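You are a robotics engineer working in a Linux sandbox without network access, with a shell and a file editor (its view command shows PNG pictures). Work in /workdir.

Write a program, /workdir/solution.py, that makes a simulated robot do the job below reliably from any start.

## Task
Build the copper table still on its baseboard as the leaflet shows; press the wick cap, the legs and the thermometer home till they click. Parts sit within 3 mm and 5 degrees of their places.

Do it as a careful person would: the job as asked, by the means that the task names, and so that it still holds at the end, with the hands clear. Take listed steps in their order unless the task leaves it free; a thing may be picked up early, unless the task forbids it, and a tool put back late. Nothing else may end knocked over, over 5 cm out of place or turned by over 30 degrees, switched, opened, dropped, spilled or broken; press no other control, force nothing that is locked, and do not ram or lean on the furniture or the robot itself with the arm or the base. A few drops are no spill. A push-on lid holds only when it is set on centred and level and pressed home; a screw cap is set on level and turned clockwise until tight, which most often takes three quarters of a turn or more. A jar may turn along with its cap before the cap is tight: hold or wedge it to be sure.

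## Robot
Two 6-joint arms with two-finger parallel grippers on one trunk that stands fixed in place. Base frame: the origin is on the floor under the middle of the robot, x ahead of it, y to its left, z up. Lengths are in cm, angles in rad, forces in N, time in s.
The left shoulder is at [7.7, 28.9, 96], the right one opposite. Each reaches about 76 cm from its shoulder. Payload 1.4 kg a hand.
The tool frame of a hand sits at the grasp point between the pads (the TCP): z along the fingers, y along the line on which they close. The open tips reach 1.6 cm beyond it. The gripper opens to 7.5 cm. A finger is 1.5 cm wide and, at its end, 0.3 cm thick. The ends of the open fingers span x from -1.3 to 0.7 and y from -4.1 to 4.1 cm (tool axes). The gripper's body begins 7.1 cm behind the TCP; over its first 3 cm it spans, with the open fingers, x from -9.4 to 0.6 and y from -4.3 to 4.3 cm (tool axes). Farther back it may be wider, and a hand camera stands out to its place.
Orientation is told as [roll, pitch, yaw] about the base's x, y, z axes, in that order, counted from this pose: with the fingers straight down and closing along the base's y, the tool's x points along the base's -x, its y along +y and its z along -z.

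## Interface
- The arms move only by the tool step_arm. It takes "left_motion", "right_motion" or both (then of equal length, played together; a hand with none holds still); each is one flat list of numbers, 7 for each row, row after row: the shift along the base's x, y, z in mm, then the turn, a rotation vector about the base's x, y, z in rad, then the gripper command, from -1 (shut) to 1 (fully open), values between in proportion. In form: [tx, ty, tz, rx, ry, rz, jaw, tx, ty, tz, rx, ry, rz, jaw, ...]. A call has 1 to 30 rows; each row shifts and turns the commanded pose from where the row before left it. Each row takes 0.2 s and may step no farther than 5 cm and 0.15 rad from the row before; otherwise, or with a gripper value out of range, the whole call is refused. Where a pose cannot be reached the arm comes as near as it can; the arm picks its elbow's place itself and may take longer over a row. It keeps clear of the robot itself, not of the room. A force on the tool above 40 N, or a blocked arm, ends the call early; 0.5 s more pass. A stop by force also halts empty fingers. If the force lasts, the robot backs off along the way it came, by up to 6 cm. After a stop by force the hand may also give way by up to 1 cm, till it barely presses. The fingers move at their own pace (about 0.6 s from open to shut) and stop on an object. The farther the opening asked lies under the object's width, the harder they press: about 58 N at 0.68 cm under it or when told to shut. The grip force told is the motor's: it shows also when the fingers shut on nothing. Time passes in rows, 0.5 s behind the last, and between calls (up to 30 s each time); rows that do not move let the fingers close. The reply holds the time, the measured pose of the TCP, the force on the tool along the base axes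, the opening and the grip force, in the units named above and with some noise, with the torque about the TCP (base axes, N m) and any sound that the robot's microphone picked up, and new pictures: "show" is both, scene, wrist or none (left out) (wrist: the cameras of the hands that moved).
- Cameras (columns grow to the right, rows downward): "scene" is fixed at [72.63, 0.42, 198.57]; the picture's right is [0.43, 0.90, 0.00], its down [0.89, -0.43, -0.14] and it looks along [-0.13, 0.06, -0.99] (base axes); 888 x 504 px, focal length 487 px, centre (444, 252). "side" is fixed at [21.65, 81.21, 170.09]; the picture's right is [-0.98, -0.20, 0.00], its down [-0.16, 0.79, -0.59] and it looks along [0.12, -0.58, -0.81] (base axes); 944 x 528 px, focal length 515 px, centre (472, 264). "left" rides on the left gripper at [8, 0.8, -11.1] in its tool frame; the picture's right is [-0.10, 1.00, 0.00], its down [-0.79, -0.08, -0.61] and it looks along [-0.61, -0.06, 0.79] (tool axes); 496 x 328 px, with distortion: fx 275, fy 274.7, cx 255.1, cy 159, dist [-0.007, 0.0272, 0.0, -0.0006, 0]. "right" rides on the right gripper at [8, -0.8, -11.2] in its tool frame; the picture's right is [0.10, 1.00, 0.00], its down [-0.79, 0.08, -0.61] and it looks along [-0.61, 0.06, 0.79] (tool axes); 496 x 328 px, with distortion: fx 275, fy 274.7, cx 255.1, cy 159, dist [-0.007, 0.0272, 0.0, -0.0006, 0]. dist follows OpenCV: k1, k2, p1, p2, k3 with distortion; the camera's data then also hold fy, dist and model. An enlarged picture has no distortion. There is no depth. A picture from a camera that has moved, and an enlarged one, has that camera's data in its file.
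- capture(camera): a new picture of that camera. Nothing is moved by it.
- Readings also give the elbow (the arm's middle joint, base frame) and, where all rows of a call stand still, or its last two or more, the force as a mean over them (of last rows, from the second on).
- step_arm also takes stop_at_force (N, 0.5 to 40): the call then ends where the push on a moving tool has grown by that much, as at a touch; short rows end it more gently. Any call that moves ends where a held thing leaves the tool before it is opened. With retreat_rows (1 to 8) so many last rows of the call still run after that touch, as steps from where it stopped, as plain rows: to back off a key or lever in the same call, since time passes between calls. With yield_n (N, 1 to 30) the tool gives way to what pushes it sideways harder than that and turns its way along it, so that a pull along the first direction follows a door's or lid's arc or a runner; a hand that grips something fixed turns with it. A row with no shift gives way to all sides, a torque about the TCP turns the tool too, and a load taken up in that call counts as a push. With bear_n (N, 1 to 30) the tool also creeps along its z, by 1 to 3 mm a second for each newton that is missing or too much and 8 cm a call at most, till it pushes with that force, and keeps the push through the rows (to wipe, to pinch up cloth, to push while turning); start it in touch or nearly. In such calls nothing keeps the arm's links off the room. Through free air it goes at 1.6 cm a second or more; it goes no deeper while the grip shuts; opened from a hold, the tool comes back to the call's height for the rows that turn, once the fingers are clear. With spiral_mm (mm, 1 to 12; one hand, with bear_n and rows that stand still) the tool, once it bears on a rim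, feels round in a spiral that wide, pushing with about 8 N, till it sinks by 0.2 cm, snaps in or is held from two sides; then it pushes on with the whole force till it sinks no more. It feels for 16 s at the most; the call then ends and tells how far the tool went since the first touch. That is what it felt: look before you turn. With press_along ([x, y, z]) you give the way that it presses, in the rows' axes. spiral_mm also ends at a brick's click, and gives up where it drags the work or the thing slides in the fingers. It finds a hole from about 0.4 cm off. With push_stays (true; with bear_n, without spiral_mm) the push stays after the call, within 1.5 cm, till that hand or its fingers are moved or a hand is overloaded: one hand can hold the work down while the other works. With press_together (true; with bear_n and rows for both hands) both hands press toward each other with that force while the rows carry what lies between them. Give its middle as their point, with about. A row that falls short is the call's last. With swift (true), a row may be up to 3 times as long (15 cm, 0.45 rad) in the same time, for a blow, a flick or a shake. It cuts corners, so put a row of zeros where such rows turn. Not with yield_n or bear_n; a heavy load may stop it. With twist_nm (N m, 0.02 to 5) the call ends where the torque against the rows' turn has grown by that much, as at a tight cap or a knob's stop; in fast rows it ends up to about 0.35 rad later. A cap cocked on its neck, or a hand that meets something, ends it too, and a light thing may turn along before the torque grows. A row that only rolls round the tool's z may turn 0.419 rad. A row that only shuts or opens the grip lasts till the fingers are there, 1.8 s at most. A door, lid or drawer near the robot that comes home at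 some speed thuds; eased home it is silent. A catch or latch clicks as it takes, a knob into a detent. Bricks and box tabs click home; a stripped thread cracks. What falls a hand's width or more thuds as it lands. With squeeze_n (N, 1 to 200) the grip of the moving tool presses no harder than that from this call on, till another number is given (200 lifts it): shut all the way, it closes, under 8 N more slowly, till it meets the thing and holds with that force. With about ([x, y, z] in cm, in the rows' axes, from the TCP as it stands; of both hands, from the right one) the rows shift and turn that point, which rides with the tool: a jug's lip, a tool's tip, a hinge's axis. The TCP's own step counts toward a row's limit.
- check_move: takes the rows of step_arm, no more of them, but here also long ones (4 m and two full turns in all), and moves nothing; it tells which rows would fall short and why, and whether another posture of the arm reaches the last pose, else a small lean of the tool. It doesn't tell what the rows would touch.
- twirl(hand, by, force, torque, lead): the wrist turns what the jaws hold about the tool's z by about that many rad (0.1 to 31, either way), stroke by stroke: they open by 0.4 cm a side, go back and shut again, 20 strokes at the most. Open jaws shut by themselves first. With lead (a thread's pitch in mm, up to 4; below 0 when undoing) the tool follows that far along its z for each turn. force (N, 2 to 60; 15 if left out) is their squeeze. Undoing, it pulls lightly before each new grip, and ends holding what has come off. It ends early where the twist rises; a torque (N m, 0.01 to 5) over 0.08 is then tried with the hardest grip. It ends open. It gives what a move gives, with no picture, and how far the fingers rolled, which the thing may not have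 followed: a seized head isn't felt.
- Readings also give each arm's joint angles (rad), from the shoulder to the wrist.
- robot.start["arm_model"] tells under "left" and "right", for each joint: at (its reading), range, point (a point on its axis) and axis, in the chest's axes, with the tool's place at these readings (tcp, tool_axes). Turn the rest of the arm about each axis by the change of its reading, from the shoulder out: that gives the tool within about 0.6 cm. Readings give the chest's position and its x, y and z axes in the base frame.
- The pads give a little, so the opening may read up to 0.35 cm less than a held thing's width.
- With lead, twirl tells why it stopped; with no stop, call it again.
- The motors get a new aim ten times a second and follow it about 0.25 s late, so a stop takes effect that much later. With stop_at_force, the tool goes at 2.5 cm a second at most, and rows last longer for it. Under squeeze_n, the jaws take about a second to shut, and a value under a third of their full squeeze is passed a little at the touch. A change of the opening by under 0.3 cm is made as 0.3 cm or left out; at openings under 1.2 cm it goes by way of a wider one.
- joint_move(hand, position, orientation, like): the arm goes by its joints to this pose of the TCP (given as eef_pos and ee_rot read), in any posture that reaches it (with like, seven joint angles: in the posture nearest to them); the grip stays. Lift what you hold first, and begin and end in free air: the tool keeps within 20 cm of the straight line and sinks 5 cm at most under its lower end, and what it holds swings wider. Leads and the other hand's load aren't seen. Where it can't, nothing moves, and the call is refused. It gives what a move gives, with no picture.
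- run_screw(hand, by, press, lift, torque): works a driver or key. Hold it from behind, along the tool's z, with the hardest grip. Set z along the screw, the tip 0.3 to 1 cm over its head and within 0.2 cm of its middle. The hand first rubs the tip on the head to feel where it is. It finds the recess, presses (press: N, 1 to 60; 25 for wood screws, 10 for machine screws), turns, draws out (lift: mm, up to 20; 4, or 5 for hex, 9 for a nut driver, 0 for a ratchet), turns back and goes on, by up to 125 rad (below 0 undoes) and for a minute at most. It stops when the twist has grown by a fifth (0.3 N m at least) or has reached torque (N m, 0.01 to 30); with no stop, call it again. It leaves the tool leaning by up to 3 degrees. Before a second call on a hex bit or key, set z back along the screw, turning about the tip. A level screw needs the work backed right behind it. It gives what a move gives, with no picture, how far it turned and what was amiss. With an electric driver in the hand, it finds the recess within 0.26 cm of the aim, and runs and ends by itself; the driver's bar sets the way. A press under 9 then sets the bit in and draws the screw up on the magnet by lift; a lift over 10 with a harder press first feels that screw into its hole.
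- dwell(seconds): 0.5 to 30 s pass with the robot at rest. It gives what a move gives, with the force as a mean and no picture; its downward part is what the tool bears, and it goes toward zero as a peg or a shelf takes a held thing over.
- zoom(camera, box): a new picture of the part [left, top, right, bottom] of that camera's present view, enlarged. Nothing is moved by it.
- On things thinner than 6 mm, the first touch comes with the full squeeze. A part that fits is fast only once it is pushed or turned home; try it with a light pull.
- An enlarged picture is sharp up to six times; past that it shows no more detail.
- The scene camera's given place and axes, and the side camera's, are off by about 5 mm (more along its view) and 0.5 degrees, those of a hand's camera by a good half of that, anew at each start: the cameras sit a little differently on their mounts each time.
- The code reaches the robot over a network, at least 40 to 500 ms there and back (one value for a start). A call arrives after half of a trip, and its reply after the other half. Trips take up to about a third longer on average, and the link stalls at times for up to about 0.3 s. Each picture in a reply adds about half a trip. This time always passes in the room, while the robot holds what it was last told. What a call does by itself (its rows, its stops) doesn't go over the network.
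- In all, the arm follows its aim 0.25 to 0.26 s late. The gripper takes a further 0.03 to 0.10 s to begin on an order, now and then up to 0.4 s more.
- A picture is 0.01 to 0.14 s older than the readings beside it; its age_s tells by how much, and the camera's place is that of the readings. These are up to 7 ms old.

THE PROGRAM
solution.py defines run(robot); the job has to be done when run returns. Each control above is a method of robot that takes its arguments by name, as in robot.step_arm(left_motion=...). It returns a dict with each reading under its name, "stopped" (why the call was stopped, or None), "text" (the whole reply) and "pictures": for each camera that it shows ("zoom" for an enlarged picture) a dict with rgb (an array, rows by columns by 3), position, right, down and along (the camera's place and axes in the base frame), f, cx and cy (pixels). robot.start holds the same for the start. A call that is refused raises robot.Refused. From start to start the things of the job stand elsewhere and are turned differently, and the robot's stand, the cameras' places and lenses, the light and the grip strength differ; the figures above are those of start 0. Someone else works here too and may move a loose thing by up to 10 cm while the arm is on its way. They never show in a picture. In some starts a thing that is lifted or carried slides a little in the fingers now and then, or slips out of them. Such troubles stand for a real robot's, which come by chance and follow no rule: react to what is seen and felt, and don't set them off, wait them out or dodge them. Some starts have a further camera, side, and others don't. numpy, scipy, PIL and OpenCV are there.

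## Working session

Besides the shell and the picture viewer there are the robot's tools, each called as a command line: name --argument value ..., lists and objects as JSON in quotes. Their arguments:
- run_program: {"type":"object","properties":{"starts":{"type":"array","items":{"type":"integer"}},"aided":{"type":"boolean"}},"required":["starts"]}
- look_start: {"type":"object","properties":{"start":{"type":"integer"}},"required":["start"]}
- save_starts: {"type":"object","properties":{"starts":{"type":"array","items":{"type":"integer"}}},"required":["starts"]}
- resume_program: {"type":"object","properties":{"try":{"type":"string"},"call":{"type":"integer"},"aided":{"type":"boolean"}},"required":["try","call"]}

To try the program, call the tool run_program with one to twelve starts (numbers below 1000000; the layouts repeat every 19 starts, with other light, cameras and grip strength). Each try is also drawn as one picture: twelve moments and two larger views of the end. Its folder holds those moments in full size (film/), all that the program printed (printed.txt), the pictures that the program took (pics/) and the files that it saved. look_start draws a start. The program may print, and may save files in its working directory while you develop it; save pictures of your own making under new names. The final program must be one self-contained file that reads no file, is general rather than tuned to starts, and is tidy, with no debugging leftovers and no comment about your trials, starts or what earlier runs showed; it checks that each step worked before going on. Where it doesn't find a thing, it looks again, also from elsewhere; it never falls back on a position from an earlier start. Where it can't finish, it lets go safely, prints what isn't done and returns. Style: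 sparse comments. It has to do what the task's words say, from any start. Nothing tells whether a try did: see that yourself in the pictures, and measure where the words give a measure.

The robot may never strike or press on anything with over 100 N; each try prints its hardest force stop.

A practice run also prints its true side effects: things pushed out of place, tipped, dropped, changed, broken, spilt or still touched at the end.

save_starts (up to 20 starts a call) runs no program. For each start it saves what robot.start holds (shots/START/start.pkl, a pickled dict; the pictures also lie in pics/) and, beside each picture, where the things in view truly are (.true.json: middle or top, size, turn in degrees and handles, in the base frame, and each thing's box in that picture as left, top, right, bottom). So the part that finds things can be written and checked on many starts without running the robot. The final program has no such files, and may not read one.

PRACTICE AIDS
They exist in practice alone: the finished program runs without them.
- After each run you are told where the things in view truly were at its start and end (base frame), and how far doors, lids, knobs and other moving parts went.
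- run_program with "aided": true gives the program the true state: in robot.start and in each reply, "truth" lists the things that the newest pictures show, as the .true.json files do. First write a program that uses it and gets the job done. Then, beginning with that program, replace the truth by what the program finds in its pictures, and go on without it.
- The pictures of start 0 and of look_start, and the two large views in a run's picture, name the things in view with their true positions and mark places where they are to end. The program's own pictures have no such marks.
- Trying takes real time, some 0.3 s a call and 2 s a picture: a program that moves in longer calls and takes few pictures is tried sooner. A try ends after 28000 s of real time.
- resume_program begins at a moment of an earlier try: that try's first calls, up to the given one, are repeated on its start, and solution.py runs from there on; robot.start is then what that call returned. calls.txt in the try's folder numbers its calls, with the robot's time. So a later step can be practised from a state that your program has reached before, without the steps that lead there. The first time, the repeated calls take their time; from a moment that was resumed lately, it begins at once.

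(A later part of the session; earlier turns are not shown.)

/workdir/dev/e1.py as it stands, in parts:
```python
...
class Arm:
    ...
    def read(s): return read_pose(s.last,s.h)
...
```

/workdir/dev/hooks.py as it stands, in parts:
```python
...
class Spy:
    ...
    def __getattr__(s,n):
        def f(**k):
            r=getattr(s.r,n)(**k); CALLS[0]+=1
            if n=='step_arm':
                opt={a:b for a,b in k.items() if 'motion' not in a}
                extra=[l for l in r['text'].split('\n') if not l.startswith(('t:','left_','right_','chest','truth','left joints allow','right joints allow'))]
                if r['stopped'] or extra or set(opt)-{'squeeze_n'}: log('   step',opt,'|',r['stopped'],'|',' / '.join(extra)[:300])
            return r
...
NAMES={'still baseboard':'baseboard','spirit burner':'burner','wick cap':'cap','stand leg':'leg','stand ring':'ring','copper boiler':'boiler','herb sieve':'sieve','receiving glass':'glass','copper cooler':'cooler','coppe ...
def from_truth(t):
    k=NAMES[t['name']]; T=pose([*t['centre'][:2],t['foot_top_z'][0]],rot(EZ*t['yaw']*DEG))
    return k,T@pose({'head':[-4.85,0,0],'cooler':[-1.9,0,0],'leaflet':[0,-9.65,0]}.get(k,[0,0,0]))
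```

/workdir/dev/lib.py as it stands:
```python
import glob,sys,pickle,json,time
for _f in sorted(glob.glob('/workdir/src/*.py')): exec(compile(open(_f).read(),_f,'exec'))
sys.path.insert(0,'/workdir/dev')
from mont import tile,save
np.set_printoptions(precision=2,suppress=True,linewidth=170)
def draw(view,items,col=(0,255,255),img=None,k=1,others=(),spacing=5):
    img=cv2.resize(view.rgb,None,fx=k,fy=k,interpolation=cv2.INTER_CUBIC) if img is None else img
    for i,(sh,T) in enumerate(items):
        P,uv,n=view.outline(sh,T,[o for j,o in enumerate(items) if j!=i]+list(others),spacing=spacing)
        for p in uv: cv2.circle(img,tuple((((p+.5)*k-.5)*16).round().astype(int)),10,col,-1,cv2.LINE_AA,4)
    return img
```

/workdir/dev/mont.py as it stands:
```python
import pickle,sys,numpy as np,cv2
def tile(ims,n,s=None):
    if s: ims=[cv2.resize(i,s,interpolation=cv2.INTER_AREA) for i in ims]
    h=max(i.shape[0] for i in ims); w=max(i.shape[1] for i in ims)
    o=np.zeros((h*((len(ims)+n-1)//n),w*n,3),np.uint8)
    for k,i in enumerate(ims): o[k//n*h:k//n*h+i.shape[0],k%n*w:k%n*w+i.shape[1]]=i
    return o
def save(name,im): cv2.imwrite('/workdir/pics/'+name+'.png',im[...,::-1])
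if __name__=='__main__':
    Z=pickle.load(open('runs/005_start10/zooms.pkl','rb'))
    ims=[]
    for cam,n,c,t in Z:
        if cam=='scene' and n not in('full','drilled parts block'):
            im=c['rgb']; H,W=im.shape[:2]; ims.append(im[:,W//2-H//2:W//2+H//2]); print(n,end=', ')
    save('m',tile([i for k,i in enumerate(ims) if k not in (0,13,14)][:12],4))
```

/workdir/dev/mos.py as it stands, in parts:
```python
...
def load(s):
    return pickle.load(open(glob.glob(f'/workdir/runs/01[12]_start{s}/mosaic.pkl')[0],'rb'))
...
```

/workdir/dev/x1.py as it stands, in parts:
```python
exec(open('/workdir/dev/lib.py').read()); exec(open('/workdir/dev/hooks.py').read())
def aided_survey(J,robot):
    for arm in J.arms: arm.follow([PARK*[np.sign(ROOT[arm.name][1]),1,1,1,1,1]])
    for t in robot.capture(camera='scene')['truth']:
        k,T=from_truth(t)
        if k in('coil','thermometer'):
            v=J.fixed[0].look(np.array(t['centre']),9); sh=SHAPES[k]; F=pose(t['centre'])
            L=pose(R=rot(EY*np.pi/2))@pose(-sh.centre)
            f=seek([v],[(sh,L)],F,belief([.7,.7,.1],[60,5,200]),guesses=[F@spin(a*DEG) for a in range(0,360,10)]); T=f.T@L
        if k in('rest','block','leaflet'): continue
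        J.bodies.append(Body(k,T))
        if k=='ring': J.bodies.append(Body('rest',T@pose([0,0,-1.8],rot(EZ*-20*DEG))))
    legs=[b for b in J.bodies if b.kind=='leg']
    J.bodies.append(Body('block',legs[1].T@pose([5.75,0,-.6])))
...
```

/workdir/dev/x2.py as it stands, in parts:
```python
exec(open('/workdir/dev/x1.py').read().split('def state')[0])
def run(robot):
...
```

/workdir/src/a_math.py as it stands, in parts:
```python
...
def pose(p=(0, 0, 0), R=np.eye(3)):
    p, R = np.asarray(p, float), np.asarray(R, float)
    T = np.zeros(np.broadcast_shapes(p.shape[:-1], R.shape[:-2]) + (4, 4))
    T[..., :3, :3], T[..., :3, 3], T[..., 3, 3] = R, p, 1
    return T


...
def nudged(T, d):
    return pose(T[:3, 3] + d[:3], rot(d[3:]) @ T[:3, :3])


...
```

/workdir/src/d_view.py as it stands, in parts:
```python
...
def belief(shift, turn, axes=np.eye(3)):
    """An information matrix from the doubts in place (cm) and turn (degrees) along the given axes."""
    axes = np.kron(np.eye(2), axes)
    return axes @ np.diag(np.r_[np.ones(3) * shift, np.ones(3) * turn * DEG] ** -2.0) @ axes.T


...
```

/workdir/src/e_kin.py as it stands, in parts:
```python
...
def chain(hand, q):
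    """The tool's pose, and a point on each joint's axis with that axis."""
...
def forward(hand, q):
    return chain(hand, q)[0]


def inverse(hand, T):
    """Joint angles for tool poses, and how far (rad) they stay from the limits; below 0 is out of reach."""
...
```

```bash
cd /workdir; python - <<'E'
def sub(f,a,b,n=1):
    s=open(f).read(); assert a in s,(f,a); open(f,'w').write(s.replace(a,b,n))
sub('/workdir/dev/hooks.py',"'left joints allow','right joints allow')","'left joints allow','right joints allow','stops so far')")
sub('/workdir/dev/hooks.py',"'|',r['stopped'],'|',' / '.join(extra)[:300])","'|',' / '.join(extra)[:170])")
sub('/workdir/dev/x1.py',"        k,T=from_truth(t)","        if t['name'] not in NAMES: continue\n        k,T=from_truth(t)")
E
cat > dev/t.py <<'E'
exec(open('/workdir/dev/lib.py').read())
from scipy.optimize import least_squares
X=[];Y=[]
for s in (3,11,15):
    for r in pickle.load(open(f'runs/014_start{s}/x2.pkl','rb'))['press']:
        if r['tag']=='start': cmd=r['read']; blk=[]; X.append(blk); dead=False
        dead|=bool(r['stopped'])
        cmd=nudged(cmd,r['step']); q=inverse('right',r['read'])[0]; dq=inverse('right',cmd)[0]-q
        T,pts,ax=chain('right',q); tau=-((np.cross(T[:3,3]-pts,r['F'])/100*ax).sum(1)+ax@r['M'])
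        if not dead and r['F'][2]>4: blk.append(np.r_[dq,tau])
A=np.concatenate([np.array(b)-np.mean(b,0) for b in X if len(b)>3])
print('K',[(round((A[:,j]@A[:,6+j])/(A[:,j]@A[:,j]),1),round(np.corrcoef(A[:,j],A[:,6+j])[0,1],2)) for j in range(6)])
for s in (3,11,15):
    D=pickle.load(open(f'runs/014_start{s}/x2.pkl','rb')); S=[o for o in D['sights'] if o['score']>.4]
    for o in S:
        a=HANDS.index(o['arm']); o['a']=a; o['raw']=inverse(o['arm'],o['given']@inv(D['mount'][a]))[0]
        o['W']=np.linalg.cholesky(np.linalg.inv(np.linalg.inv(o['info']+belief(9,30))+np.linalg.inv(belief(.06,.08)))).T
    def res(x,free,extra,raw=False):
        B=nudged(D['truth'],np.r_[x[24:26],0,0,0,x[26]]*free); out=[]
        for o in S:
            p=x[12*o['a']:12*o['a']+12]; q=o['raw']+p[:6]+sag(o['raw'])
            e=x[27+6*o['a']:33+6*o['a']]
            if extra=='side': q=q+e*o['side']
            if extra=='scale': q=q+e*o['raw']
            if extra=='sag': q=q+e*np.r_[0,np.sin(np.cumsum(o['raw'][1:4])-[0,CRANK,CRANK]),0,0]+np.r_[0,0,e[0]*np.sin(o['raw'][1:4].sum()-CRANK),0,e[4]*np.sin(o['raw'][4])*np.cos(o['raw'][1:4].sum()-CRANK),e[5]*np.sin(o['raw'][5])*np.sin(o['raw'][1:4].sum()-CRANK)]
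            C=forward(o['arm'],q)@nudged(D['mount'][o['a']],p[6:])
            if extra=='base': C=pose(ROOT[o['arm']])@nudged(np.eye(4),e*[50,50,50,1,1,0])@pose(-ROOT[o['arm']])@C
            g=gap(o['T']@inv(C)@B@inv(o['L']),o['seen']); out.append(g if raw else o['W']@g)
        return np.array(out) if raw else np.r_[np.ravel(out),x/sg]
    sg=np.r_[np.tile(np.r_[np.array([1,1,1,3,3,3])*DEG,[.3]*3,[.3*DEG]*3],2),1,1,DEG,[DEG]*12]
    for free,extra in ((0,''),(1,''),(1,'side'),(1,'scale'),(1,'sag'),(1,'base')):
        r=least_squares(res,np.zeros(39),args=(free,extra),x_scale=sg); x=r.x; c=np.sqrt(np.diag(np.linalg.inv(r.jac.T@r.jac)))
        print(s,len(S),free,'%-5s'%extra,'chi %.0f'%(2*r.cost),'board',np.round(x[24:27]*[10,10,57],1),np.round(c[24:27]*[10,10,57],1),'b0',np.round(x[[0,12]]/DEG,1),np.round(x[27:]/DEG,2) if extra else '')
E
python dev/t.py
```

```text
K [(np.float64(27.7), np.float64(0.28)), (np.float64(64.5), np.float64(0.93)), (np.float64(78.9), np.float64(0.79)), (np.float64(12.9), np.float64(0.66)), (np.float64(-0.5), np.float64(-0.03)), (np.float64(5.9), np.float64(0.59))]
3 24 0       chi 622 board [0. 0. 0.] [10. 10.  1.] b0 [0.9 0.8] 
3 24 1       chi 256 board [-2.5 12.8  1.9] [0.5 0.9 0.1] b0 [2. 2.] 
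3 24 1 side  chi 156 board [-1.6 13.1  1.9] [0.6 1.  0.1] b0 [2.1 1.9] [-0.21 -0.02  0.04 -0.05 -0.06 -0.04 -0.09  0.21  0.12 -0.07  0.01 -0.06]
3 24 1 scale chi 226 board [-1.7 11.8  1.8] [0.8 1.4 0.2] b0 [1.8 2. ] [-0.24 -0.16 -0.05 -0.2  -0.21 -0.14 -0.26  0.19  0.13 -0.04 -0.14 -0.08]
3 24 1 sag   chi 159 board [-1.1 11.7  1.8] [0.7 1.3 0.1] b0 [2.  1.8] [-0.36 -0.38 -2.25 -0.52 -0.14 -0.4   0.26 -0.07 -1.3  -0.98 -0.35 -0.18]
3 24 1 base  chi 195 board [-0.1 -0.3  0.3] [5.3 6.  0.5] b0 [0.5 0.4] [ 0.95 -0.1   0.16 -0.28 -0.5  -0.   -0.94  0.13 -0.03 -0.24 -0.62  0.  ]
11 1 0       chi 2 board [0. 0. 0.] [10. 10.  1.] b0 [0. 0.] 
11 1 1       chi 0 board [-3.7 -1.   0.3] [5.8 5.4 0.8] b0 [-0.  0.] 
11 1 1 side  chi 0 board [-3.4 -1.1  0.3] [6.  5.7 0.8] b0 [-0.  0.] [ 0.03 -0.14 -0.07 -0.07 -0.06  0.    0.    0.    0.    0.    0.    0.  ]
11 1 1 scale chi 0 board [-3.5 -1.   0.3] [5.9 5.4 0.8] b0 [-0. -0.] [-0.   -0.12 -0.06  0.05 -0.04  0.    0.    0.    0.    0.    0.    0.  ]
11 1 1 sag   chi 0 board [-3.5 -1.   0.3] [5.9 5.4 0.8] b0 [-0.  0.] [-0.04 -0.1  -0.05  0.06  0.03  0.    0.    0.    0.    0.    0.    0.  ]
11 1 1 base  chi 0 board [-2.4 -0.9  0.2] [7.6 7.4 0.8] b0 [-0.  0.] [0.21 0.08 0.11 0.07 0.13 0.   0.   0.   0.   0.   0.   0.  ]
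15 24 0       chi 489 board [0. 0. 0.] [10. 10.  1.] b0 [-0.3  0.3] 
15 24 1       chi 463 board [-1.6  0.4  0.3] [0.4 0.6 0.1] b0 [-0.3  0.5] 
15 24 1 side  chi 365 board [-0.6  0.7  0.4] [0.5 0.6 0.1] b0 [-0.3  0.4] [-0.08  0.07  0.13  0.07  0.08 -0.05 -0.17  0.05  0.01 -0.13  0.05  0.03]
15 24 1 scale chi 383 board [-0.8  0.1  0.3] [0.6 0.8 0.1] b0 [-0.5  0.7] [-0.38 -0.24 -0.16 -0.25 -0.14 -0.09 -0.47  0.27  0.13 -0.05  0.41 -0.12]
15 24 1 sag   chi 321 board [-0.5  0.2  0.3] [0.6 0.8 0.1] b0 [-0.2  0.4] [ 0.26 -0.16 -1.91 -0.92 -0.15 -0.21 -0.51 -0.24 -1.9  -0.51 -1.17 -0.19]
15 24 1 base  chi 205 board [ 0.1 -0.4  0.3] [5.3 5.8 0.5] b0 [-0.3  0.2] [ 0.07 -0.17  0.31 -0.08 -1.26 -0.   -0.08  0.2   0.42  0.13 -1.05  0.  ]
```

```bash
cd /workdir; grep seek runs/014_start11/log.txt | cut -c1-110 | sed -n '3,20p'; python - <<'E'
exec(open('/workdir/dev/lib.py').read())
ims=[cv2.imread('runs/014_start11/fits/%03d.jpg'%i)[...,::-1] for i in (12,13,14,15)]
save('m',tile(ims,4))
E
```

```text
[7 12s]   seek#3 calibrate baseboard score 0.67 n 567 strain 0.2 [-0.9 -3.2 -3.6 -1.2 -0.5  0.2]
[9 15s]   seek#4 calibrate baseboard score 0.65 n 544 strain 0.1 [-2.5 -0.4  1.8  0.3 -0.1  0.4]
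[11 18s]   seek#5 calibrate baseboard score 0.68 n 484 strain 0.2 [-0.9 -3.8 -3.6 -0.3 -0.   0.1]
[13 23s]   seek#6 calibrate baseboard score 0.65 n 557 strain 0.4 [ 1.1  0.   2.6 -0.1 -0.  -0.2]
[15 26s]   seek#7 calibrate baseboard score 0.68 n 595 strain 0.3 [ 1.1  2.   0.  -0.1  0.1  0.1]
[18 33s]   seek#8 calibrate baseboard score 0.60 n 570 strain 1.5 [11.  -5.5  0.1 -0.   2.7  2.6]
[20 36s]   seek#9 calibrate baseboard score 0.53 n 501 strain 0.5 [-1.8  0.4 -0.1  0.2 -0.3 -1.3]
[22 39s]   seek#10 calibrate baseboard score 0.55 n 553 strain 0.1 [ 0.2  1.8  2.4  0.1  0.2 -0.1]
[24 44s]   seek#11 calibrate baseboard score 0.59 n 375 strain 0.9 [-3.1 -1.7 -0.4  0.1 -0.3 -0.3]
[26 48s]   seek#12 calibrate baseboard score 0.53 n 532 strain 0.4 [-0.1  0.7 -2.3  0.2 -0.1  0.2]
[29 55s]   seek#13 run baseboard score 0.63 n 444 strain 0.6 [-2.9 -1.4 -0.4  0.2 -0.3 -0. ]
[31 60s]   seek#14 run baseboard score 0.25 n 509 strain 33.4 [23.7 -7.9  5.6  0.4 -1.3  1.7]
[33 62s]   seek#15 run baseboard score 0.16 n 709 strain 12.3 [12.7 -3.1 11.3 -0.2 -0.4  0.3]
[35 64s]   seek#16 run baseboard score 0.26 n 518 strain 9.0 [12.3 -2.2  6.3  0.3 -0.8 -0. ]
[37 66s]   seek#17 run baseboard score 0.26 n 546 strain 15.2 [13.5 -4.4  9.7 -1.  -0.9 -0.6]
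[39 69s]   seek#18 run baseboard score 0.20 n 627 strain 27.3 [18.3 -2.8  0.1 -1.1 -2.7 -0.2]
[41 72s]   seek#19 run baseboard score 0.34 n 460 strain 35.9 [20.4 -5.6 -0.  -1.7 -1.1  2.7]
[43 74s]   seek#20 run baseboard score 0.10 n 476 strain 12.6 [-11.8  -9.3  -5.5  -0.5   0.7  -0.9]
```

View /workdir/pics/m.png

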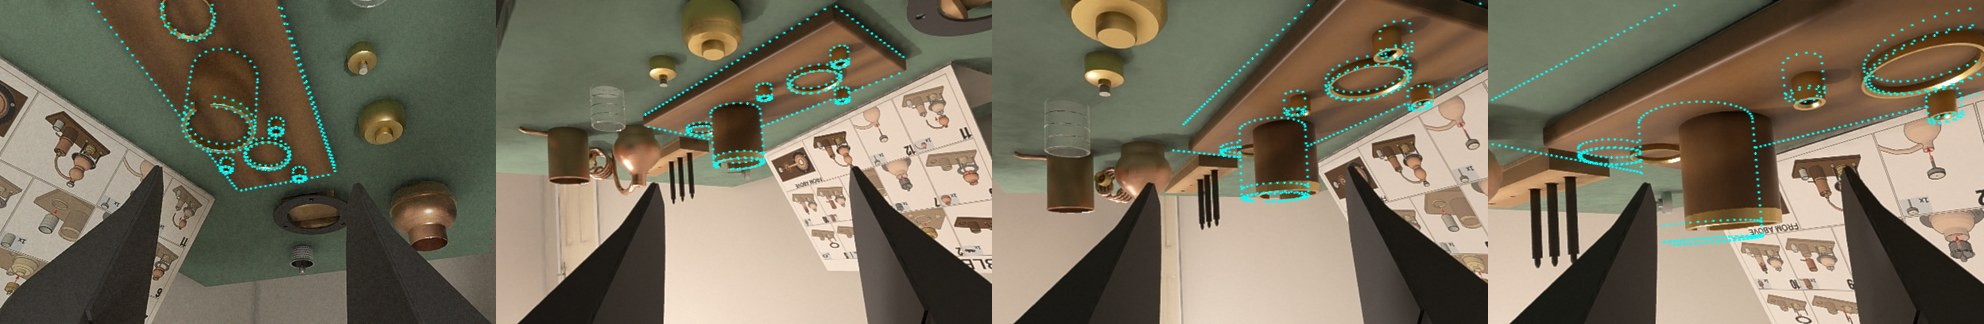

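```bash
cd /workdir && wc -l src/* dev/*.py && cat src/a_math.py src/b_shapes.py
```

```text
   78 src/a_math.py
  170 src/b_shapes.py
   66 src/c_parts.py
  197 src/d_view.py
   62 src/e_kin.py
  132 src/f_arm.py
  139 src/g_room.py
   84 src/h_plan.py
  195 src/j_job.py
   10 dev/calib16.py
   23 dev/coil_fit.py
   23 dev/e0.py
   31 dev/e1.py
   11 dev/fake.py
   38 dev/finger_fit.py
   31 dev/hooks.py
   11 dev/lib.py
   15 dev/mont.py
   21 dev/mos.py
   62 dev/parts_fit.py
   17 dev/plot.py
   53 dev/shapefit.py
   15 dev/side.py
   33 dev/t.py
   22 dev/t2.py
   57 dev/x1.py
   37 dev/x2.py
 1633 total
import collections
import functools
import itertools

import cv2
import numpy as np
from scipy.sparse.csgraph import dijkstra
from scipy.spatial import ConvexHull, cKDTree
from scipy.spatial.transform import Rotation

cv2.setNumThreads(1)
DEG = np.pi / 180
EX, EY, EZ = np.eye(3)
norm = np.linalg.norm


# ---------------------------------------------------------------- rigid motions (cm, rad)

def unit(v):
    v = np.asarray(v, float)
    return v / (norm(v, axis=-1, keepdims=True) + 1e-12)


def rot(v):
    return Rotation.from_rotvec(v).as_matrix()


def rotvec(R):
    return Rotation.from_matrix(R).as_rotvec()


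def pose(p=(0, 0, 0), R=np.eye(3)):
    p, R = np.asarray(p, float), np.asarray(R, float)
    T = np.zeros(np.broadcast_shapes(p.shape[:-1], R.shape[:-2]) + (4, 4))
    T[..., :3, :3], T[..., :3, 3], T[..., 3, 3] = R, p, 1
    return T


def spin(angle):
    return pose(R=rot(np.multiply.outer(angle, EZ)))


def inv(T):
    R = np.swapaxes(T[..., :3, :3], -1, -2)
    return pose(-(R @ T[..., :3, 3:])[..., 0], R)


def apply(T, P):
    return np.asarray(P) @ np.swapaxes(T[..., :3, :3], -1, -2) + (T[:3, 3] if T.ndim == 2 else T[..., None, :3, 3])


def shifted(T, d):
    return pose(T[..., :3, 3] + d, T[..., :3, :3])


def nudged(T, d):
    return pose(T[:3, 3] + d[:3], rot(d[3:]) @ T[:3, :3])


def gap(A, B):
    """The shift and turn that take pose A to pose B."""
    return np.concatenate([B[..., :3, 3] - A[..., :3, 3],
                           rotvec(B[..., :3, :3] @ np.swapaxes(A[..., :3, :3], -1, -2))], -1)


def swing(a, b):
    """The shortest turn from direction a to direction b."""
    c = np.cross(a, b)
    return unit(c) * np.arctan2(norm(c), a @ b)


def wrap(a, period=2 * np.pi):
    return (a + period / 2) % period - period / 2


def heading(v):
    return np.arctan2(v[..., 1], v[..., 0])


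# ---------------------------------------------------------------- solids: their outlines and what they hide

class Lathe:
    """A turned solid. Its (r, z) profile runs anticlockwise; `skip` lists corners that show no edge."""

    def __init__(self, profile, at=(0, 0), skip=(), lines=(), clear=False, notch=0.0):
        self.rz, self.at = np.array(profile, float), np.array([*at, 0.0])
        self.skip, self.lines, self.clear, self.notch = skip, lines, clear, notch
        self.d = np.roll(self.rz, -1, 0) - self.rz
        self.n = unit(self.d[:, ::-1] * [1, -1])

    def edges(self, eye, step):
        eye = eye - self.at
        rho, side = np.hypot(*eye[:2]), heading(eye)
        P, D = [], []

        def circle(r, z, keep):
            k = max(10, int(6.3 * r / step))
            a = (np.arange(k) + 0.5) * 2 * np.pi / k
            a = a[keep(rho * np.cos(a - side) - r, eye[2] - z) & (np.abs(wrap(a)) >= self.notch)]
            P.append(np.c_[r * np.cos(a), r * np.sin(a), np.full(len(a), z)])
            D.append(np.c_[-np.sin(a), np.cos(a), 0 * a])

        for i, ((r, z), d, n) in enumerate(zip(self.rz, self.d, self.n)):
            m = self.n[i - 1]
            if r > 0 and i not in self.skip:
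                join = np.logical_or if n @ m < 0.75 else np.logical_xor
                circle(r, z, lambda u, w: join(n[0] * u + n[1] * w > 0, m[0] * u + m[1] * w > 0) | self.clear)
            if n[0] > 1e-3 and r + d[0] / 2 > 0:
                c = (r - n[1] * (eye[2] - z) / n[0]) / (rho + 1e-9)
                k = int(norm(d) / step + 0.6)
                if abs(c) < 1 and k:
                    s = self.rz[i] + np.outer((np.arange(k) + 0.5) / k, d)
                    for a in (side + np.arccos(c), side - np.arccos(c)):
                        frame = np.array([[np.cos(a), np.sin(a), 0], EZ])
                        P.append(s @ frame)
                        D.append(np.tile(unit(d) @ frame, (k, 1)))
        for r, z in self.lines:
            circle(r, z, lambda u, w: (u > 0) | self.clear)
        return np.concatenate(P) + self.at, np.concatenate(D)

    def hides(self, P, eye):
        if self.clear:
            return np.zeros(len(P), bool)
        V, far, P = unit(eye - P), norm(eye - P, axis=1)[:, None], P - self.at
        (r, z), (dr, dz) = self.rz.T, self.d.T
        dz = np.where(np.abs(dz) < 1e-3, 1e-3, dz)
        u, w = r + (P[:, 2:] - z) * dr / dz, V[:, 2:] * dr / dz
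        a = (V[:, :2] ** 2).sum(1)[:, None] - w * w
        b = (V[:, :2] * P[:, :2]).sum(1)[:, None] - u * w
        disc = b * b - a * ((P[:, :2] ** 2).sum(1)[:, None] - u * u)
        hit = False
        for sign in (-1, 1):
            t = (sign * np.sqrt(np.abs(disc)) - b) / (a + 1e-12)
            s = (P[:, 2:] + t * V[:, 2:] - z) / dz
            hit = hit | (disc > 1e-9) & (t > 0.04) & (t < far) & (s >= 0) & (s <= 1) & (r + dr / 2 > 0)
        return hit.any(1)

    def surface(self, step):
        out = []
        for p, d, n in zip(self.rz, self.d, self.n):
            k = int(norm(d) / step) + 1
            for r, z in p + np.outer((np.arange(k) + 0.5) / k, d):
                a = np.linspace(0, 2 * np.pi, int(6.3 * r / step) + 3, endpoint=False) + z
                if r > 0:
                    out.append(np.c_[r * np.cos(a), r * np.sin(a), 0 * a + z])
        return np.concatenate(out) + self.at


class Tube:
    def __init__(self, path, radius):
        self.p, self.r = np.array(path, float)[:-1], radius
        self.d = np.diff(path, axis=0)

    def axis(self, step):
        run = np.r_[0, np.cumsum(norm(self.d, axis=1))]
        s = np.arange(step / 2, run[-1], step)
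        i = np.searchsorted(run, s) - 1
        D = unit(self.d[i])
        return self.p[i] + D * (s - run[i])[:, None], D

    def edges(self, eye, step):
        P, D = self.axis(step)
        side = np.cross(D, unit(eye - P))
        ok = norm(side, axis=1) > 0.45
        P, D, side = P[ok], D[ok], unit(side[ok]) * self.r
        return np.r_[P + side, P - side], np.r_[D, D]

    def hides(self, P, eye):
        V = unit(eye - P)
        vd, dd = V @ self.d.T, (self.d ** 2).sum(1)
        vw = V @ self.p.T - (V * P).sum(1)[:, None]
        dw = (self.p * self.d).sum(1) - P @ self.d.T
        s = np.clip((vd * vw - dw) / (dd - vd * vd + 1e-9), 0, 1)
        t = vw + s * vd
        ww = (self.p ** 2).sum(1) - 2 * P @ self.p.T + (P ** 2).sum(1)[:, None]
        between = (t > 0) & (t < norm(eye - P, axis=1)[:, None])
        return ((ww + 2 * s * dw + s * s * dd - t * t < (0.93 * self.r) ** 2) & between).any(1)

    def surface(self, step):
        P = self.axis(step)[0]
        return np.concatenate([P + self.r * v for v in (EX, -EX, EY, -EY, EZ, -EZ)])


class Hull:
    """A convex solid; only the listed pairs of corners count as edges."""

    def __init__(self, corners, pairs=()):
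        self.v, self.pairs = np.array(corners, float), pairs
        self.planes = np.unique(ConvexHull(self.v).equations.round(5), axis=0)

    def edges(self, eye, step):
        P, D = [np.zeros((0, 3))], [np.zeros((0, 3))]
        for i, j in self.pairs:
            d = self.v[j] - self.v[i]
            k = int(norm(d) / step) + 1
            P.append(self.v[i] + np.outer((np.arange(k) + 0.5) / k, d))
            D.append(np.tile(unit(d), (k, 1)))
        return np.concatenate(P), np.concatenate(D)

    def hides(self, P, eye):
        rate = (eye - P) @ self.planes[:, :3].T
        t = -(P @ self.planes[:, :3].T + self.planes[:, 3] + 0.01) / np.where(np.abs(rate) < 1e-9, 1e-9, rate)
        return np.where(rate < 0, t, 0).max(1) < np.where(rate >= 0, t, 1).min(1)

    def surface(self, step):
        out = []
        for a, b, c in self.v[ConvexHull(self.v).simplices]:
            u, w = (np.linspace(0, 1, int(max(norm(p - a), norm(b - c)) / step) + 2) for p in (b, c))
            uw = np.array(list(itertools.product(u, w)))
            out.append(a + uw[uw.sum(1) < 1.001] @ [b - a, c - a])
        return np.concatenate(out)


def box(lo, hi, edged=True):
    pairs = [(i, i + b) for i in range(8) for b in (1, 2, 4) if not i & b]
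    return Hull(list(itertools.product(*zip(lo, hi))), pairs if edged else ())


def hoop(inner, outer, low, high, at=(0, 0), **more):
    return Lathe([(inner, low), (outer, low), (outer, high), (inner, high)], at, **more)


def thinned(P, step):
    return P[np.unique((P / step).round() @ [1e8, 1e4, 1], return_index=True)[1]]


class Shape:
    def __init__(self, *solids, grain=0.3):
        self.solids = solids
        self.cloud = thinned(np.concatenate([s.surface(grain) for s in solids]), grain)
        self.points = thinned(self.cloud, 2.5 * grain)
        self.centre = (self.cloud.min(0) + self.cloud.max(0)) / 2
        self.radius = norm(self.cloud - self.centre, axis=1).max() + 0.3

    def hides(self, T, P, eye):
        P, eye = apply(inv(T), P), apply(inv(T), eye)
        near = norm(np.cross(self.centre - P, unit(eye - P)), axis=1) < self.radius
        out = np.zeros(len(P), bool)
        if near.any():
            out[near] = np.any([s.hides(P[near], eye) for s in self.solids], 0)
        return out

    def edges(self, T, eye, step):
        P, D = map(np.concatenate, zip(*(s.edges(apply(inv(T), eye), step) for s in self.solids)))
        P, D = apply(T, P), D @ T[:3, :3].T
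        seen = ~self.hides(T, P, eye)
        return P[seen], D[seen]
```

```bash
cd /workdir && cat src/c_parts.py src/d_view.py
```

```text
# ---------------------------------------------------------------- the kit, as the leaflet draws it

TABLE = 74.0
BOARD_TOP, BURNER_X, PEDESTAL_X, GLASS_X = 1.8, -8.5, 4.5, 11.8
THIRDS = [5.8 * np.array([np.cos(a), np.sin(a)]) for a in np.radians([90, 210, 330])]
PEGS = (-9.25, -5.75, -2.25)


def slab(length, width, low, high, round_off):
    corners, b = [(1, 1), (-1, 1), (-1, -1), (1, -1), (1, 1)], round_off
    levels = ((b, low), (0, low + b), (0, high - b), (b, high))
    body = Hull([(x * (length - u), y * (width - u), z) for x, y in corners[:4] for u, z in levels])
    return [body] + [Tube([(x * (length - b), y * (width - b), z) for x, y in corners], b) for z in (high - b, low + b)]


def hole(radius, z, at):
    return hoop(radius, radius + 0.01, z - 0.02, z + 0.002, at, skip=(0, 1, 2))


def baseboard():
    t = BOARD_TOP
    socket = [(0.53, t), (0.845, t), (0.845, 3.21), (0.625, 3.21), (0.53, 3.07)]
    return Shape(*slab(15.98, 7.48, 0.2, t, 0.28),
                 hoop(2.8, 2.96, t, 2.42, (BURNER_X, 0)), hoop(2.14, 2.29, t, 2.32, (GLASS_X, 0)),
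                 Lathe([(0, t), (3.38, t), (3.38, 8.03), (0, 8.03)], (PEDESTAL_X, 0), skip=(2,)),
                 hoop(2.98, 3.38, 8.03, 8.87, (PEDESTAL_X, 0), notch=0.23),
                 *[Lathe(socket, p + [BURNER_X, 0], skip=(0, 4)) for p in THIRDS], grain=0.35)


def worm():
    u, turns = np.linspace(0, 1, 7)[:-1], 23.62
    ease = u + 0.78 * u * (1 - u)
    a = np.r_[2.27 * (u - 1), np.linspace(0, turns, 53), turns + 2.27 * (1 - u[::-1])]
    r = 2.37 * np.r_[ease, np.ones(53), ease[::-1]]
    z = np.r_[2.29 + 0.39 * u, np.linspace(2.68, 6.87, 53), 7.28 - 0.41 * u[::-1]]
    funnel = [(0, 7.05), (0.25, 7.05), (0.9, 8.12), (0.94, 8.12), (0.94, 9.7), (0.85, 9.7), (0.52, 9.2), (0.52, 8.2), (0, 8.2)]
    return Shape(Tube(np.r_[[[0, 0, 0]], np.c_[r * np.cos(a), r * np.sin(a), z]], 0.282), Lathe(funnel, skip=(2, 7)))


SHAPES = {
    "baseboard": baseboard(),
    "block": Shape(*slab(11.25, 3, 0, 2.2, 0.15), *[hole(0.57, 2.2, (x, 0)) for x in PEGS]),
    "rest": Shape(box((-4.3, -4.3, 0), (4.3, 4.3, 0.55)), box((-4.3, -4.3, 0.55), (-3.2, 4.3, 1.8)), box((3.2, -4.3, 0.55), (4.3, 4.3, 1.8))),
    "leaflet": Shape(Hull([(x, y + d, z) for x in (-21.1, 21.1) for y, z in ((0, 0.1), (15.15, 26.4)) for d in (0, 0.3)],
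                          [(0, 2), (4, 6), (0, 4), (2, 6)]), box((-21, 0.4, 0), (21, 19.3, 0.2), False), grain=0.7),
    "burner": Shape(Lathe([(0, 0), (2.6, 0), (2.6, 2.12), (2.12, 2.76), (1, 2.76), (1, 3.45), (0.91, 3.6), (0, 3.6)])),
    "cap": Shape(Lathe([(0, 1.1), (1.02, 1.1), (1.02, 0), (1.35, 0), (1.35, 1.39), (1.06, 1.6), (0.4, 1.6), (0.4, 2.04),
                        (0.375, 2.04), (0.375, 2.6), (0, 2.6)], skip=(1, 5), lines=[(1.355, 1.39)])),
    "leg": Shape(Lathe([(0, 0), (0.5, 0), (0.5, 9), (0.29, 9), (0.29, 9.6), (0.1, 10), (0, 10)])),
    "ring": Shape(hoop(4.5, 6.8, 0, 0.3), *[hole(0.405, 0.3, p) for p in THIRDS]),
    "boiler": Shape(Lathe([(0, 0), (3.38, 0), (4.05, 0.5), (4.4, 2.55), (4.75, 2.55), (4.75, 2.95), (4.47, 2.95), (4.53, 4),
                           (4.3, 5), (3.6, 6), (2.5, 6.75), (2.5, 8.8), (2.44, 8.8), (2.44, 6.8), (0, 1)], skip=(3, 10, 12, 13))),
    "sieve": Shape(Lathe([(0, 0), (2.02, 0), (2.29, 0.44), (2.29, 3.42), (2.56, 3.42), (2.56, 3.56), (2.2, 3.56), (2.2, 0.2),
                          (0.2, 0.2), (0.2, 4.26), (0.635, 4.26), (0.635, 5.4), (0.5, 5.6), (0, 5.6)])),
    "glass": Shape(Lathe([(0, 0), (1.9, 0), (1.9, 4.6), (1.72, 4.6), (1.72, 0.32), (0, 0.32)], clear=True,
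                         lines=[(1.92, 1.34), (1.92, 2.46), (1.92, 3.58)])),
    "cooler": Shape(Lathe([(0, 0), (2.87, 0), (2.87, 7.56), (2.9, 7.56), (2.9, 7.8), (2.82, 7.8), (2.82, 0.2), (0, 0.2)], skip=(2,)),
                    Tube([(2.8, 0, 0.71), (5.8, 0, 0.69), (6.55, 0, 0.38)], 0.28)),
    "coil": worm(),
    "head": Shape(Lathe([(0, 3), (2.6, 1.2), (2.6, 0), (2.82, 0), (2.82, 1.39), (3.43, 2.3), (3.74, 3.3), (3.59, 4.3), (3.03, 5.3),
                         (2.01, 6.3), (1.18, 7.3), (1.08, 8), (1.08, 9.29), (0.27, 9.29), (0.27, 8), (0, 8)], skip=(1, 14)),
                  Tube([(0.8, 0, 7.9), (3.73, 0, 9.05), (7.2, 0, 9.2), (10.71, 0, 7.41), (12.64, 0, 4.7), (13, 0, 3.15), (13, 0, 0)], 0.457)),
    "thermometer": Shape(Lathe([(0, 0), (0.1, 0), (0.233, 0.4), (0.233, 3.67), (0.69, 3.67), (0.69, 4.47), (1.8, 4.47), (1.8, 5.5), (0, 5.5)])),
}

# ---------------------------------------------------------------- pictures

def camera_pose(pic):
    u, _, v = np.linalg.svd(np.c_[pic["right"], pic["down"], pic["along"]])
    return pose(pic["position"], u @ v)


class View:
    """An undistorted picture; T is the camera's pose."""

    def __init__(self, pic, T=None):
        self.T = camera_pose(pic) if T is None else T
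        self.rgb, self.f = np.ascontiguousarray(pic["rgb"]), float(pic["f"])
        self.c = np.array([pic["cx"], pic["cy"]]) - 0.5
        self.size = np.array(self.rgb.shape[1::-1])
        if pic.get("dist") is not None:
            K = np.array([[self.f, 0, self.c[0]], [0, self.f, self.c[1]], [0, 0, 1]])
            lens = K * [[1, 1, 1], [1, pic.get("fy", self.f) / self.f, 1], [1, 1, 1]]
            maps = cv2.initUndistortRectifyMap(lens, np.array(pic["dist"], float), None, K, tuple(self.size), cv2.CV_32F)
            self.rgb = cv2.remap(self.rgb, *maps, cv2.INTER_CUBIC, borderMode=cv2.BORDER_REPLICATE)
        self._slopes = None

    @property
    def eye(self):
        return self.T[:3, 3]

    @property
    def slopes(self):
        if self._slopes is None:
            lab = cv2.cvtColor(self.rgb.astype(np.float32) / 255, cv2.COLOR_RGB2Lab)
            light = 45 * np.log(lab[..., 0] + 25)
            img = np.dstack([cv2.GaussianBlur(light, (0, 0), 0.7), 1.5 * cv2.GaussianBlur(lab[..., 1:], (0, 0), 1.1)])
            slopes = [cv2.Sobel(img, cv2.CV_32F, 1 - k, k, scale=0.125) for k in (0, 1)]
            grain = max(0.12, float(np.median(norm(slopes[0][::5, ::5], axis=2))))
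            self._slopes = [s / grain for s in slopes]
        return self._slopes

    def project(self, P):
        Q = apply(inv(self.T), P)
        return self.c + self.f * Q[..., :2] / np.maximum(Q[..., 2:], 0.5)

    def rays(self, uv):
        q = (np.asarray(uv, float) - self.c) / self.f
        return np.concatenate([q, np.ones_like(q[..., :1])], -1) @ self.T[:3, :3].T

    def on_plane(self, uv, z):
        d = self.rays(uv)
        return self.eye + d * ((z - self.eye[2]) / np.minimum(d[..., 2:], -0.02))

    def holds(self, uv, margin=3):
        return ((uv > margin) & (uv < self.size - 1 - margin)).all(-1)

    def outline(self, shape, T, others=(), spacing=5):
        """Visible edge points of a shape, their pixels and their normals in the picture."""
        step = spacing * norm(apply(T, shape.centre) - self.eye) / self.f
        P, D = shape.edges(T, self.eye, step)
        uv = self.project(P)
        keep = self.holds(uv)
        for other, To in others:
            keep[keep] = ~other.hides(To, P[keep], self.eye)
        P, D, uv = P[keep], D[keep], uv[keep]
        return P, uv, unit(self.project(P + 0.01 * D) - uv)[:, ::-1] * [1, -1]

    def edges_near(self, uv, n, reach, most=4):
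        """Offsets along the normals at which the picture has an edge, and how clear each is (0 to 1)."""
        s, t = np.arange(-reach - 1, reach + 2.0), n[:, ::-1] * [1, -1]
        at = uv[:, None, None] + s[:, None, None] * n[:, None, None] + np.array([[-2], [0], [2]]) * t[:, None, None]
        grid = at.reshape(len(uv), -1, 2).astype(np.float32)
        gx, gy = (cv2.remap(g, grid, None, cv2.INTER_LINEAR).reshape(*at.shape[:3], 3).mean(2) for g in self.slopes)
        across = norm(gx * n[:, None, :1] + gy * n[:, None, 1:], axis=2)
        along = norm(gx * t[:, None, :1] + gy * t[:, None, 1:], axis=2)
        a, b, c = across[:, :-2], across[:, 1:-1], across[:, 2:]
        strength = np.where((b > a) & (b >= c), np.maximum(b - 1.5 * along[:, 1:-1] - 0.7, 0), 0)
        offset = s[1:-1] + np.clip(0.5 * (a - c) / np.minimum(a - 2 * b + c, -1e-6), -0.5, 0.5)
        best = np.argsort(-strength, axis=1)[:, :most]
        strength = np.take_along_axis(strength, best, 1)
        return np.take_along_axis(offset, best, 1), strength / (strength + 3)

    def pull(self, P, n, about):
        """Pixels along n that the points move for a shift and for a turn about a point."""
        Q = apply(inv(self.T), P)
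        g = self.f / Q[:, 2:] * np.c_[n, -(n * Q[:, :2]).sum(1) / Q[:, 2]] @ self.T[:3, :3].T
        return np.c_[g, np.cross(P - about, g)]

    def smaller(self, k):
        size = (self.size / k).astype(int)
        rgb = cv2.resize(self.rgb[:int(size[1] * k), :int(size[0] * k)], tuple(size), interpolation=cv2.INTER_AREA)
        cx, cy = (self.c + 0.5) / k
        return View(dict(rgb=rgb, f=self.f / k, cx=cx, cy=cy), self.T)

    def edge_maps(self, pad):
        """For each of 12 directions, how much more of such an edge lies at a pixel than round about."""
        gx, gy = self.slopes
        xx, xy, yy = (cv2.GaussianBlur((a * b).sum(2), (0, 0), 0.8) for a, b in ((gx, gx), (gx, gy), (gy, gy)))
        maps = []
        for a in np.arange(12) * np.pi / 12:
            across = np.maximum(xx * np.cos(a) ** 2 + xy * np.sin(2 * a) + yy * np.sin(a) ** 2, 0).astype(np.float32)
            m = np.maximum(np.sqrt(across) - 1.3 * np.sqrt(np.abs(xx + yy - across)), 0)
            m = cv2.GaussianBlur(m / (m + 3), (0, 0), 0.8)
            maps.append(np.pad(m - 0.7 * cv2.blur(m, (15, 15)), pad))
        return maps


def slide(maps, pad, uv, n, window):
    """The edge score of an outline at every shift of up to `window` pixels."""
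    total = np.zeros((2 * window + 1,) * 2, np.float32)
    bins = np.round(heading(n) / (np.pi / 12)).astype(int) % 12
    for (u, v), b in zip(np.round(uv).astype(int) + pad - window, bins):
        total += maps[b][v:v + 2 * window + 1, u:u + 2 * window + 1]
    return total


def peaks(score, count, apart):
    top = np.flatnonzero(score >= cv2.dilate(score, np.ones((2 * apart + 1,) * 2, np.uint8)))
    top = top[np.argsort(-score.flat[top])[:count]]
    return [(score.flat[i], np.array(np.unravel_index(i, score.shape)[::-1])) for i in top]


def belief(shift, turn, axes=np.eye(3)):
    """An information matrix from the doubts in place (cm) and turn (degrees) along the given axes."""
    axes = np.kron(np.eye(2), axes)
    return axes @ np.diag(np.r_[np.ones(3) * shift, np.ones(3) * turn * DEG] ** -2.0) @ axes.T


class Fit:
    """Moves a group of shapes, rigidly tied to the pose T, onto the edges in the pictures."""

    def __init__(self, views, group, T, prior, others=(), gates=(10, 5, 3), mean=None):
        mean = T if mean is None else mean
        for reach in gates:
            J, offsets, clear = [np.zeros((0, 6))], [np.zeros((0, 4))], [np.zeros((0, 4))]
            placed = [(shape, T @ L) for shape, L in group]
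            for view in views:
                for i, (shape, Ts) in enumerate(placed):
                    P, uv, n = view.outline(shape, Ts, placed[:i] + placed[i + 1:] + list(others))
                    if len(P):
                        o, w = view.edges_near(uv, n, reach + 1)
                        J.append(view.pull(P, n, T[:3, 3])), offsets.append(o), clear.append(w)
            J, offsets, clear = map(np.concatenate, (J, offsets, clear))
            d, away = np.zeros(6), gap(mean, T)
            for sigma in np.geomspace(reach * 0.6, max(0.8, reach * 0.2), 7):
                miss = offsets - (J @ d)[:, None]
                w = clear * np.exp(-0.5 * (miss / sigma) ** 2)
                w /= 0.15 + w.sum(1, keepdims=True)
                trust = 0.15 / max(sigma, 1) ** 2
                self.info = trust * (J.T * w.sum(1)) @ J
                d += 1.3 * np.linalg.solve(self.info + prior, trust * J.T @ (w * miss).sum(1) - prior @ (away + d))
            T = nudged(T, d)
        near = (clear * np.exp(-0.5 * ((offsets - (J @ d)[:, None]) / 1.0) ** 2)).max(1)
        self.T, self.count, self.total = T, len(near), near.sum()
        self.score = self.total / max(self.count, 20)
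        self.strain = gap(mean, T) @ prior @ gap(mean, T)


def hunt(view, group, guesses, window, others=(), count=3):
    """Slides each guessed pose over the picture; gives the best as (score, guess, pixel shift)."""
    maps, found = view.edge_maps(window), []
    for T in guesses:
        placed = [(shape, T @ L) for shape, L in group]
        lines = [view.outline(*placed[i], placed[:i] + placed[i + 1:] + list(others), 3) for i in range(len(placed))]
        uv, n = (np.concatenate([line[k] for line in lines]) for k in (1, 2))
        if len(uv) > 10:
            score = slide(maps, window, uv, n, window) / np.sqrt(len(uv))
            found += [(s, T, at - window) for s, at in peaks(score, count, 2)]
    return sorted(found, key=lambda c: -c[0])


def orbit(view, T, turn):
    """The pose T, turned about the camera."""
    return pose(view.eye + rot(turn) @ (T[:3, 3] - view.eye), rot(turn) @ T[:3, :3])


def swung(view, T, point, shift):
    """The pose T, turned about the camera so that a point on it shifts by so many pixels."""
    uv = view.project(point)
    return orbit(view, T, swing(unit(view.rays(uv)), unit(view.rays(uv + shift))))



def seek(views, group, T, prior, others=(), guesses=None):
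    """A fit that may start further off than the edges lie apart."""
    doubt, (shape, L) = np.linalg.inv(prior), group[0]
    centre, starts, small = apply(T @ L, shape.centre), [T], []
    for view in views:
        J = view.pull(np.array([centre, centre]), np.eye(2), T[:3, 3])
        spread = 3 * np.sqrt(np.linalg.eigvalsh(J @ doubt @ J.T)[1])
        k = float(np.clip(min(spread / 15, shape.radius * view.f / norm(centre - view.eye) / 35), 1, 4))
        small.append(view.smaller(k))
        for _, guess, shift in hunt(small[-1], group, guesses or [T], int(min(spread / k, 150)) + 2, others)[:3 if guesses else 2]:
            start = nudged(guess, doubt @ J.T @ np.linalg.solve(J @ doubt @ J.T + np.eye(2), shift * k))
            if guess is not T or norm(shift) > 2.5:
                starts.append(start)
    if len(starts) > 1:
        fits = [Fit(small, group, start, prior, others, (6, 4), T) for start in starts]
        starts = [max(fits, key=lambda fit: fit.total - 0.3 * fit.strain).T]
    return Fit(views, group, starts[0], prior, others, (10, 5, 3), T)
```

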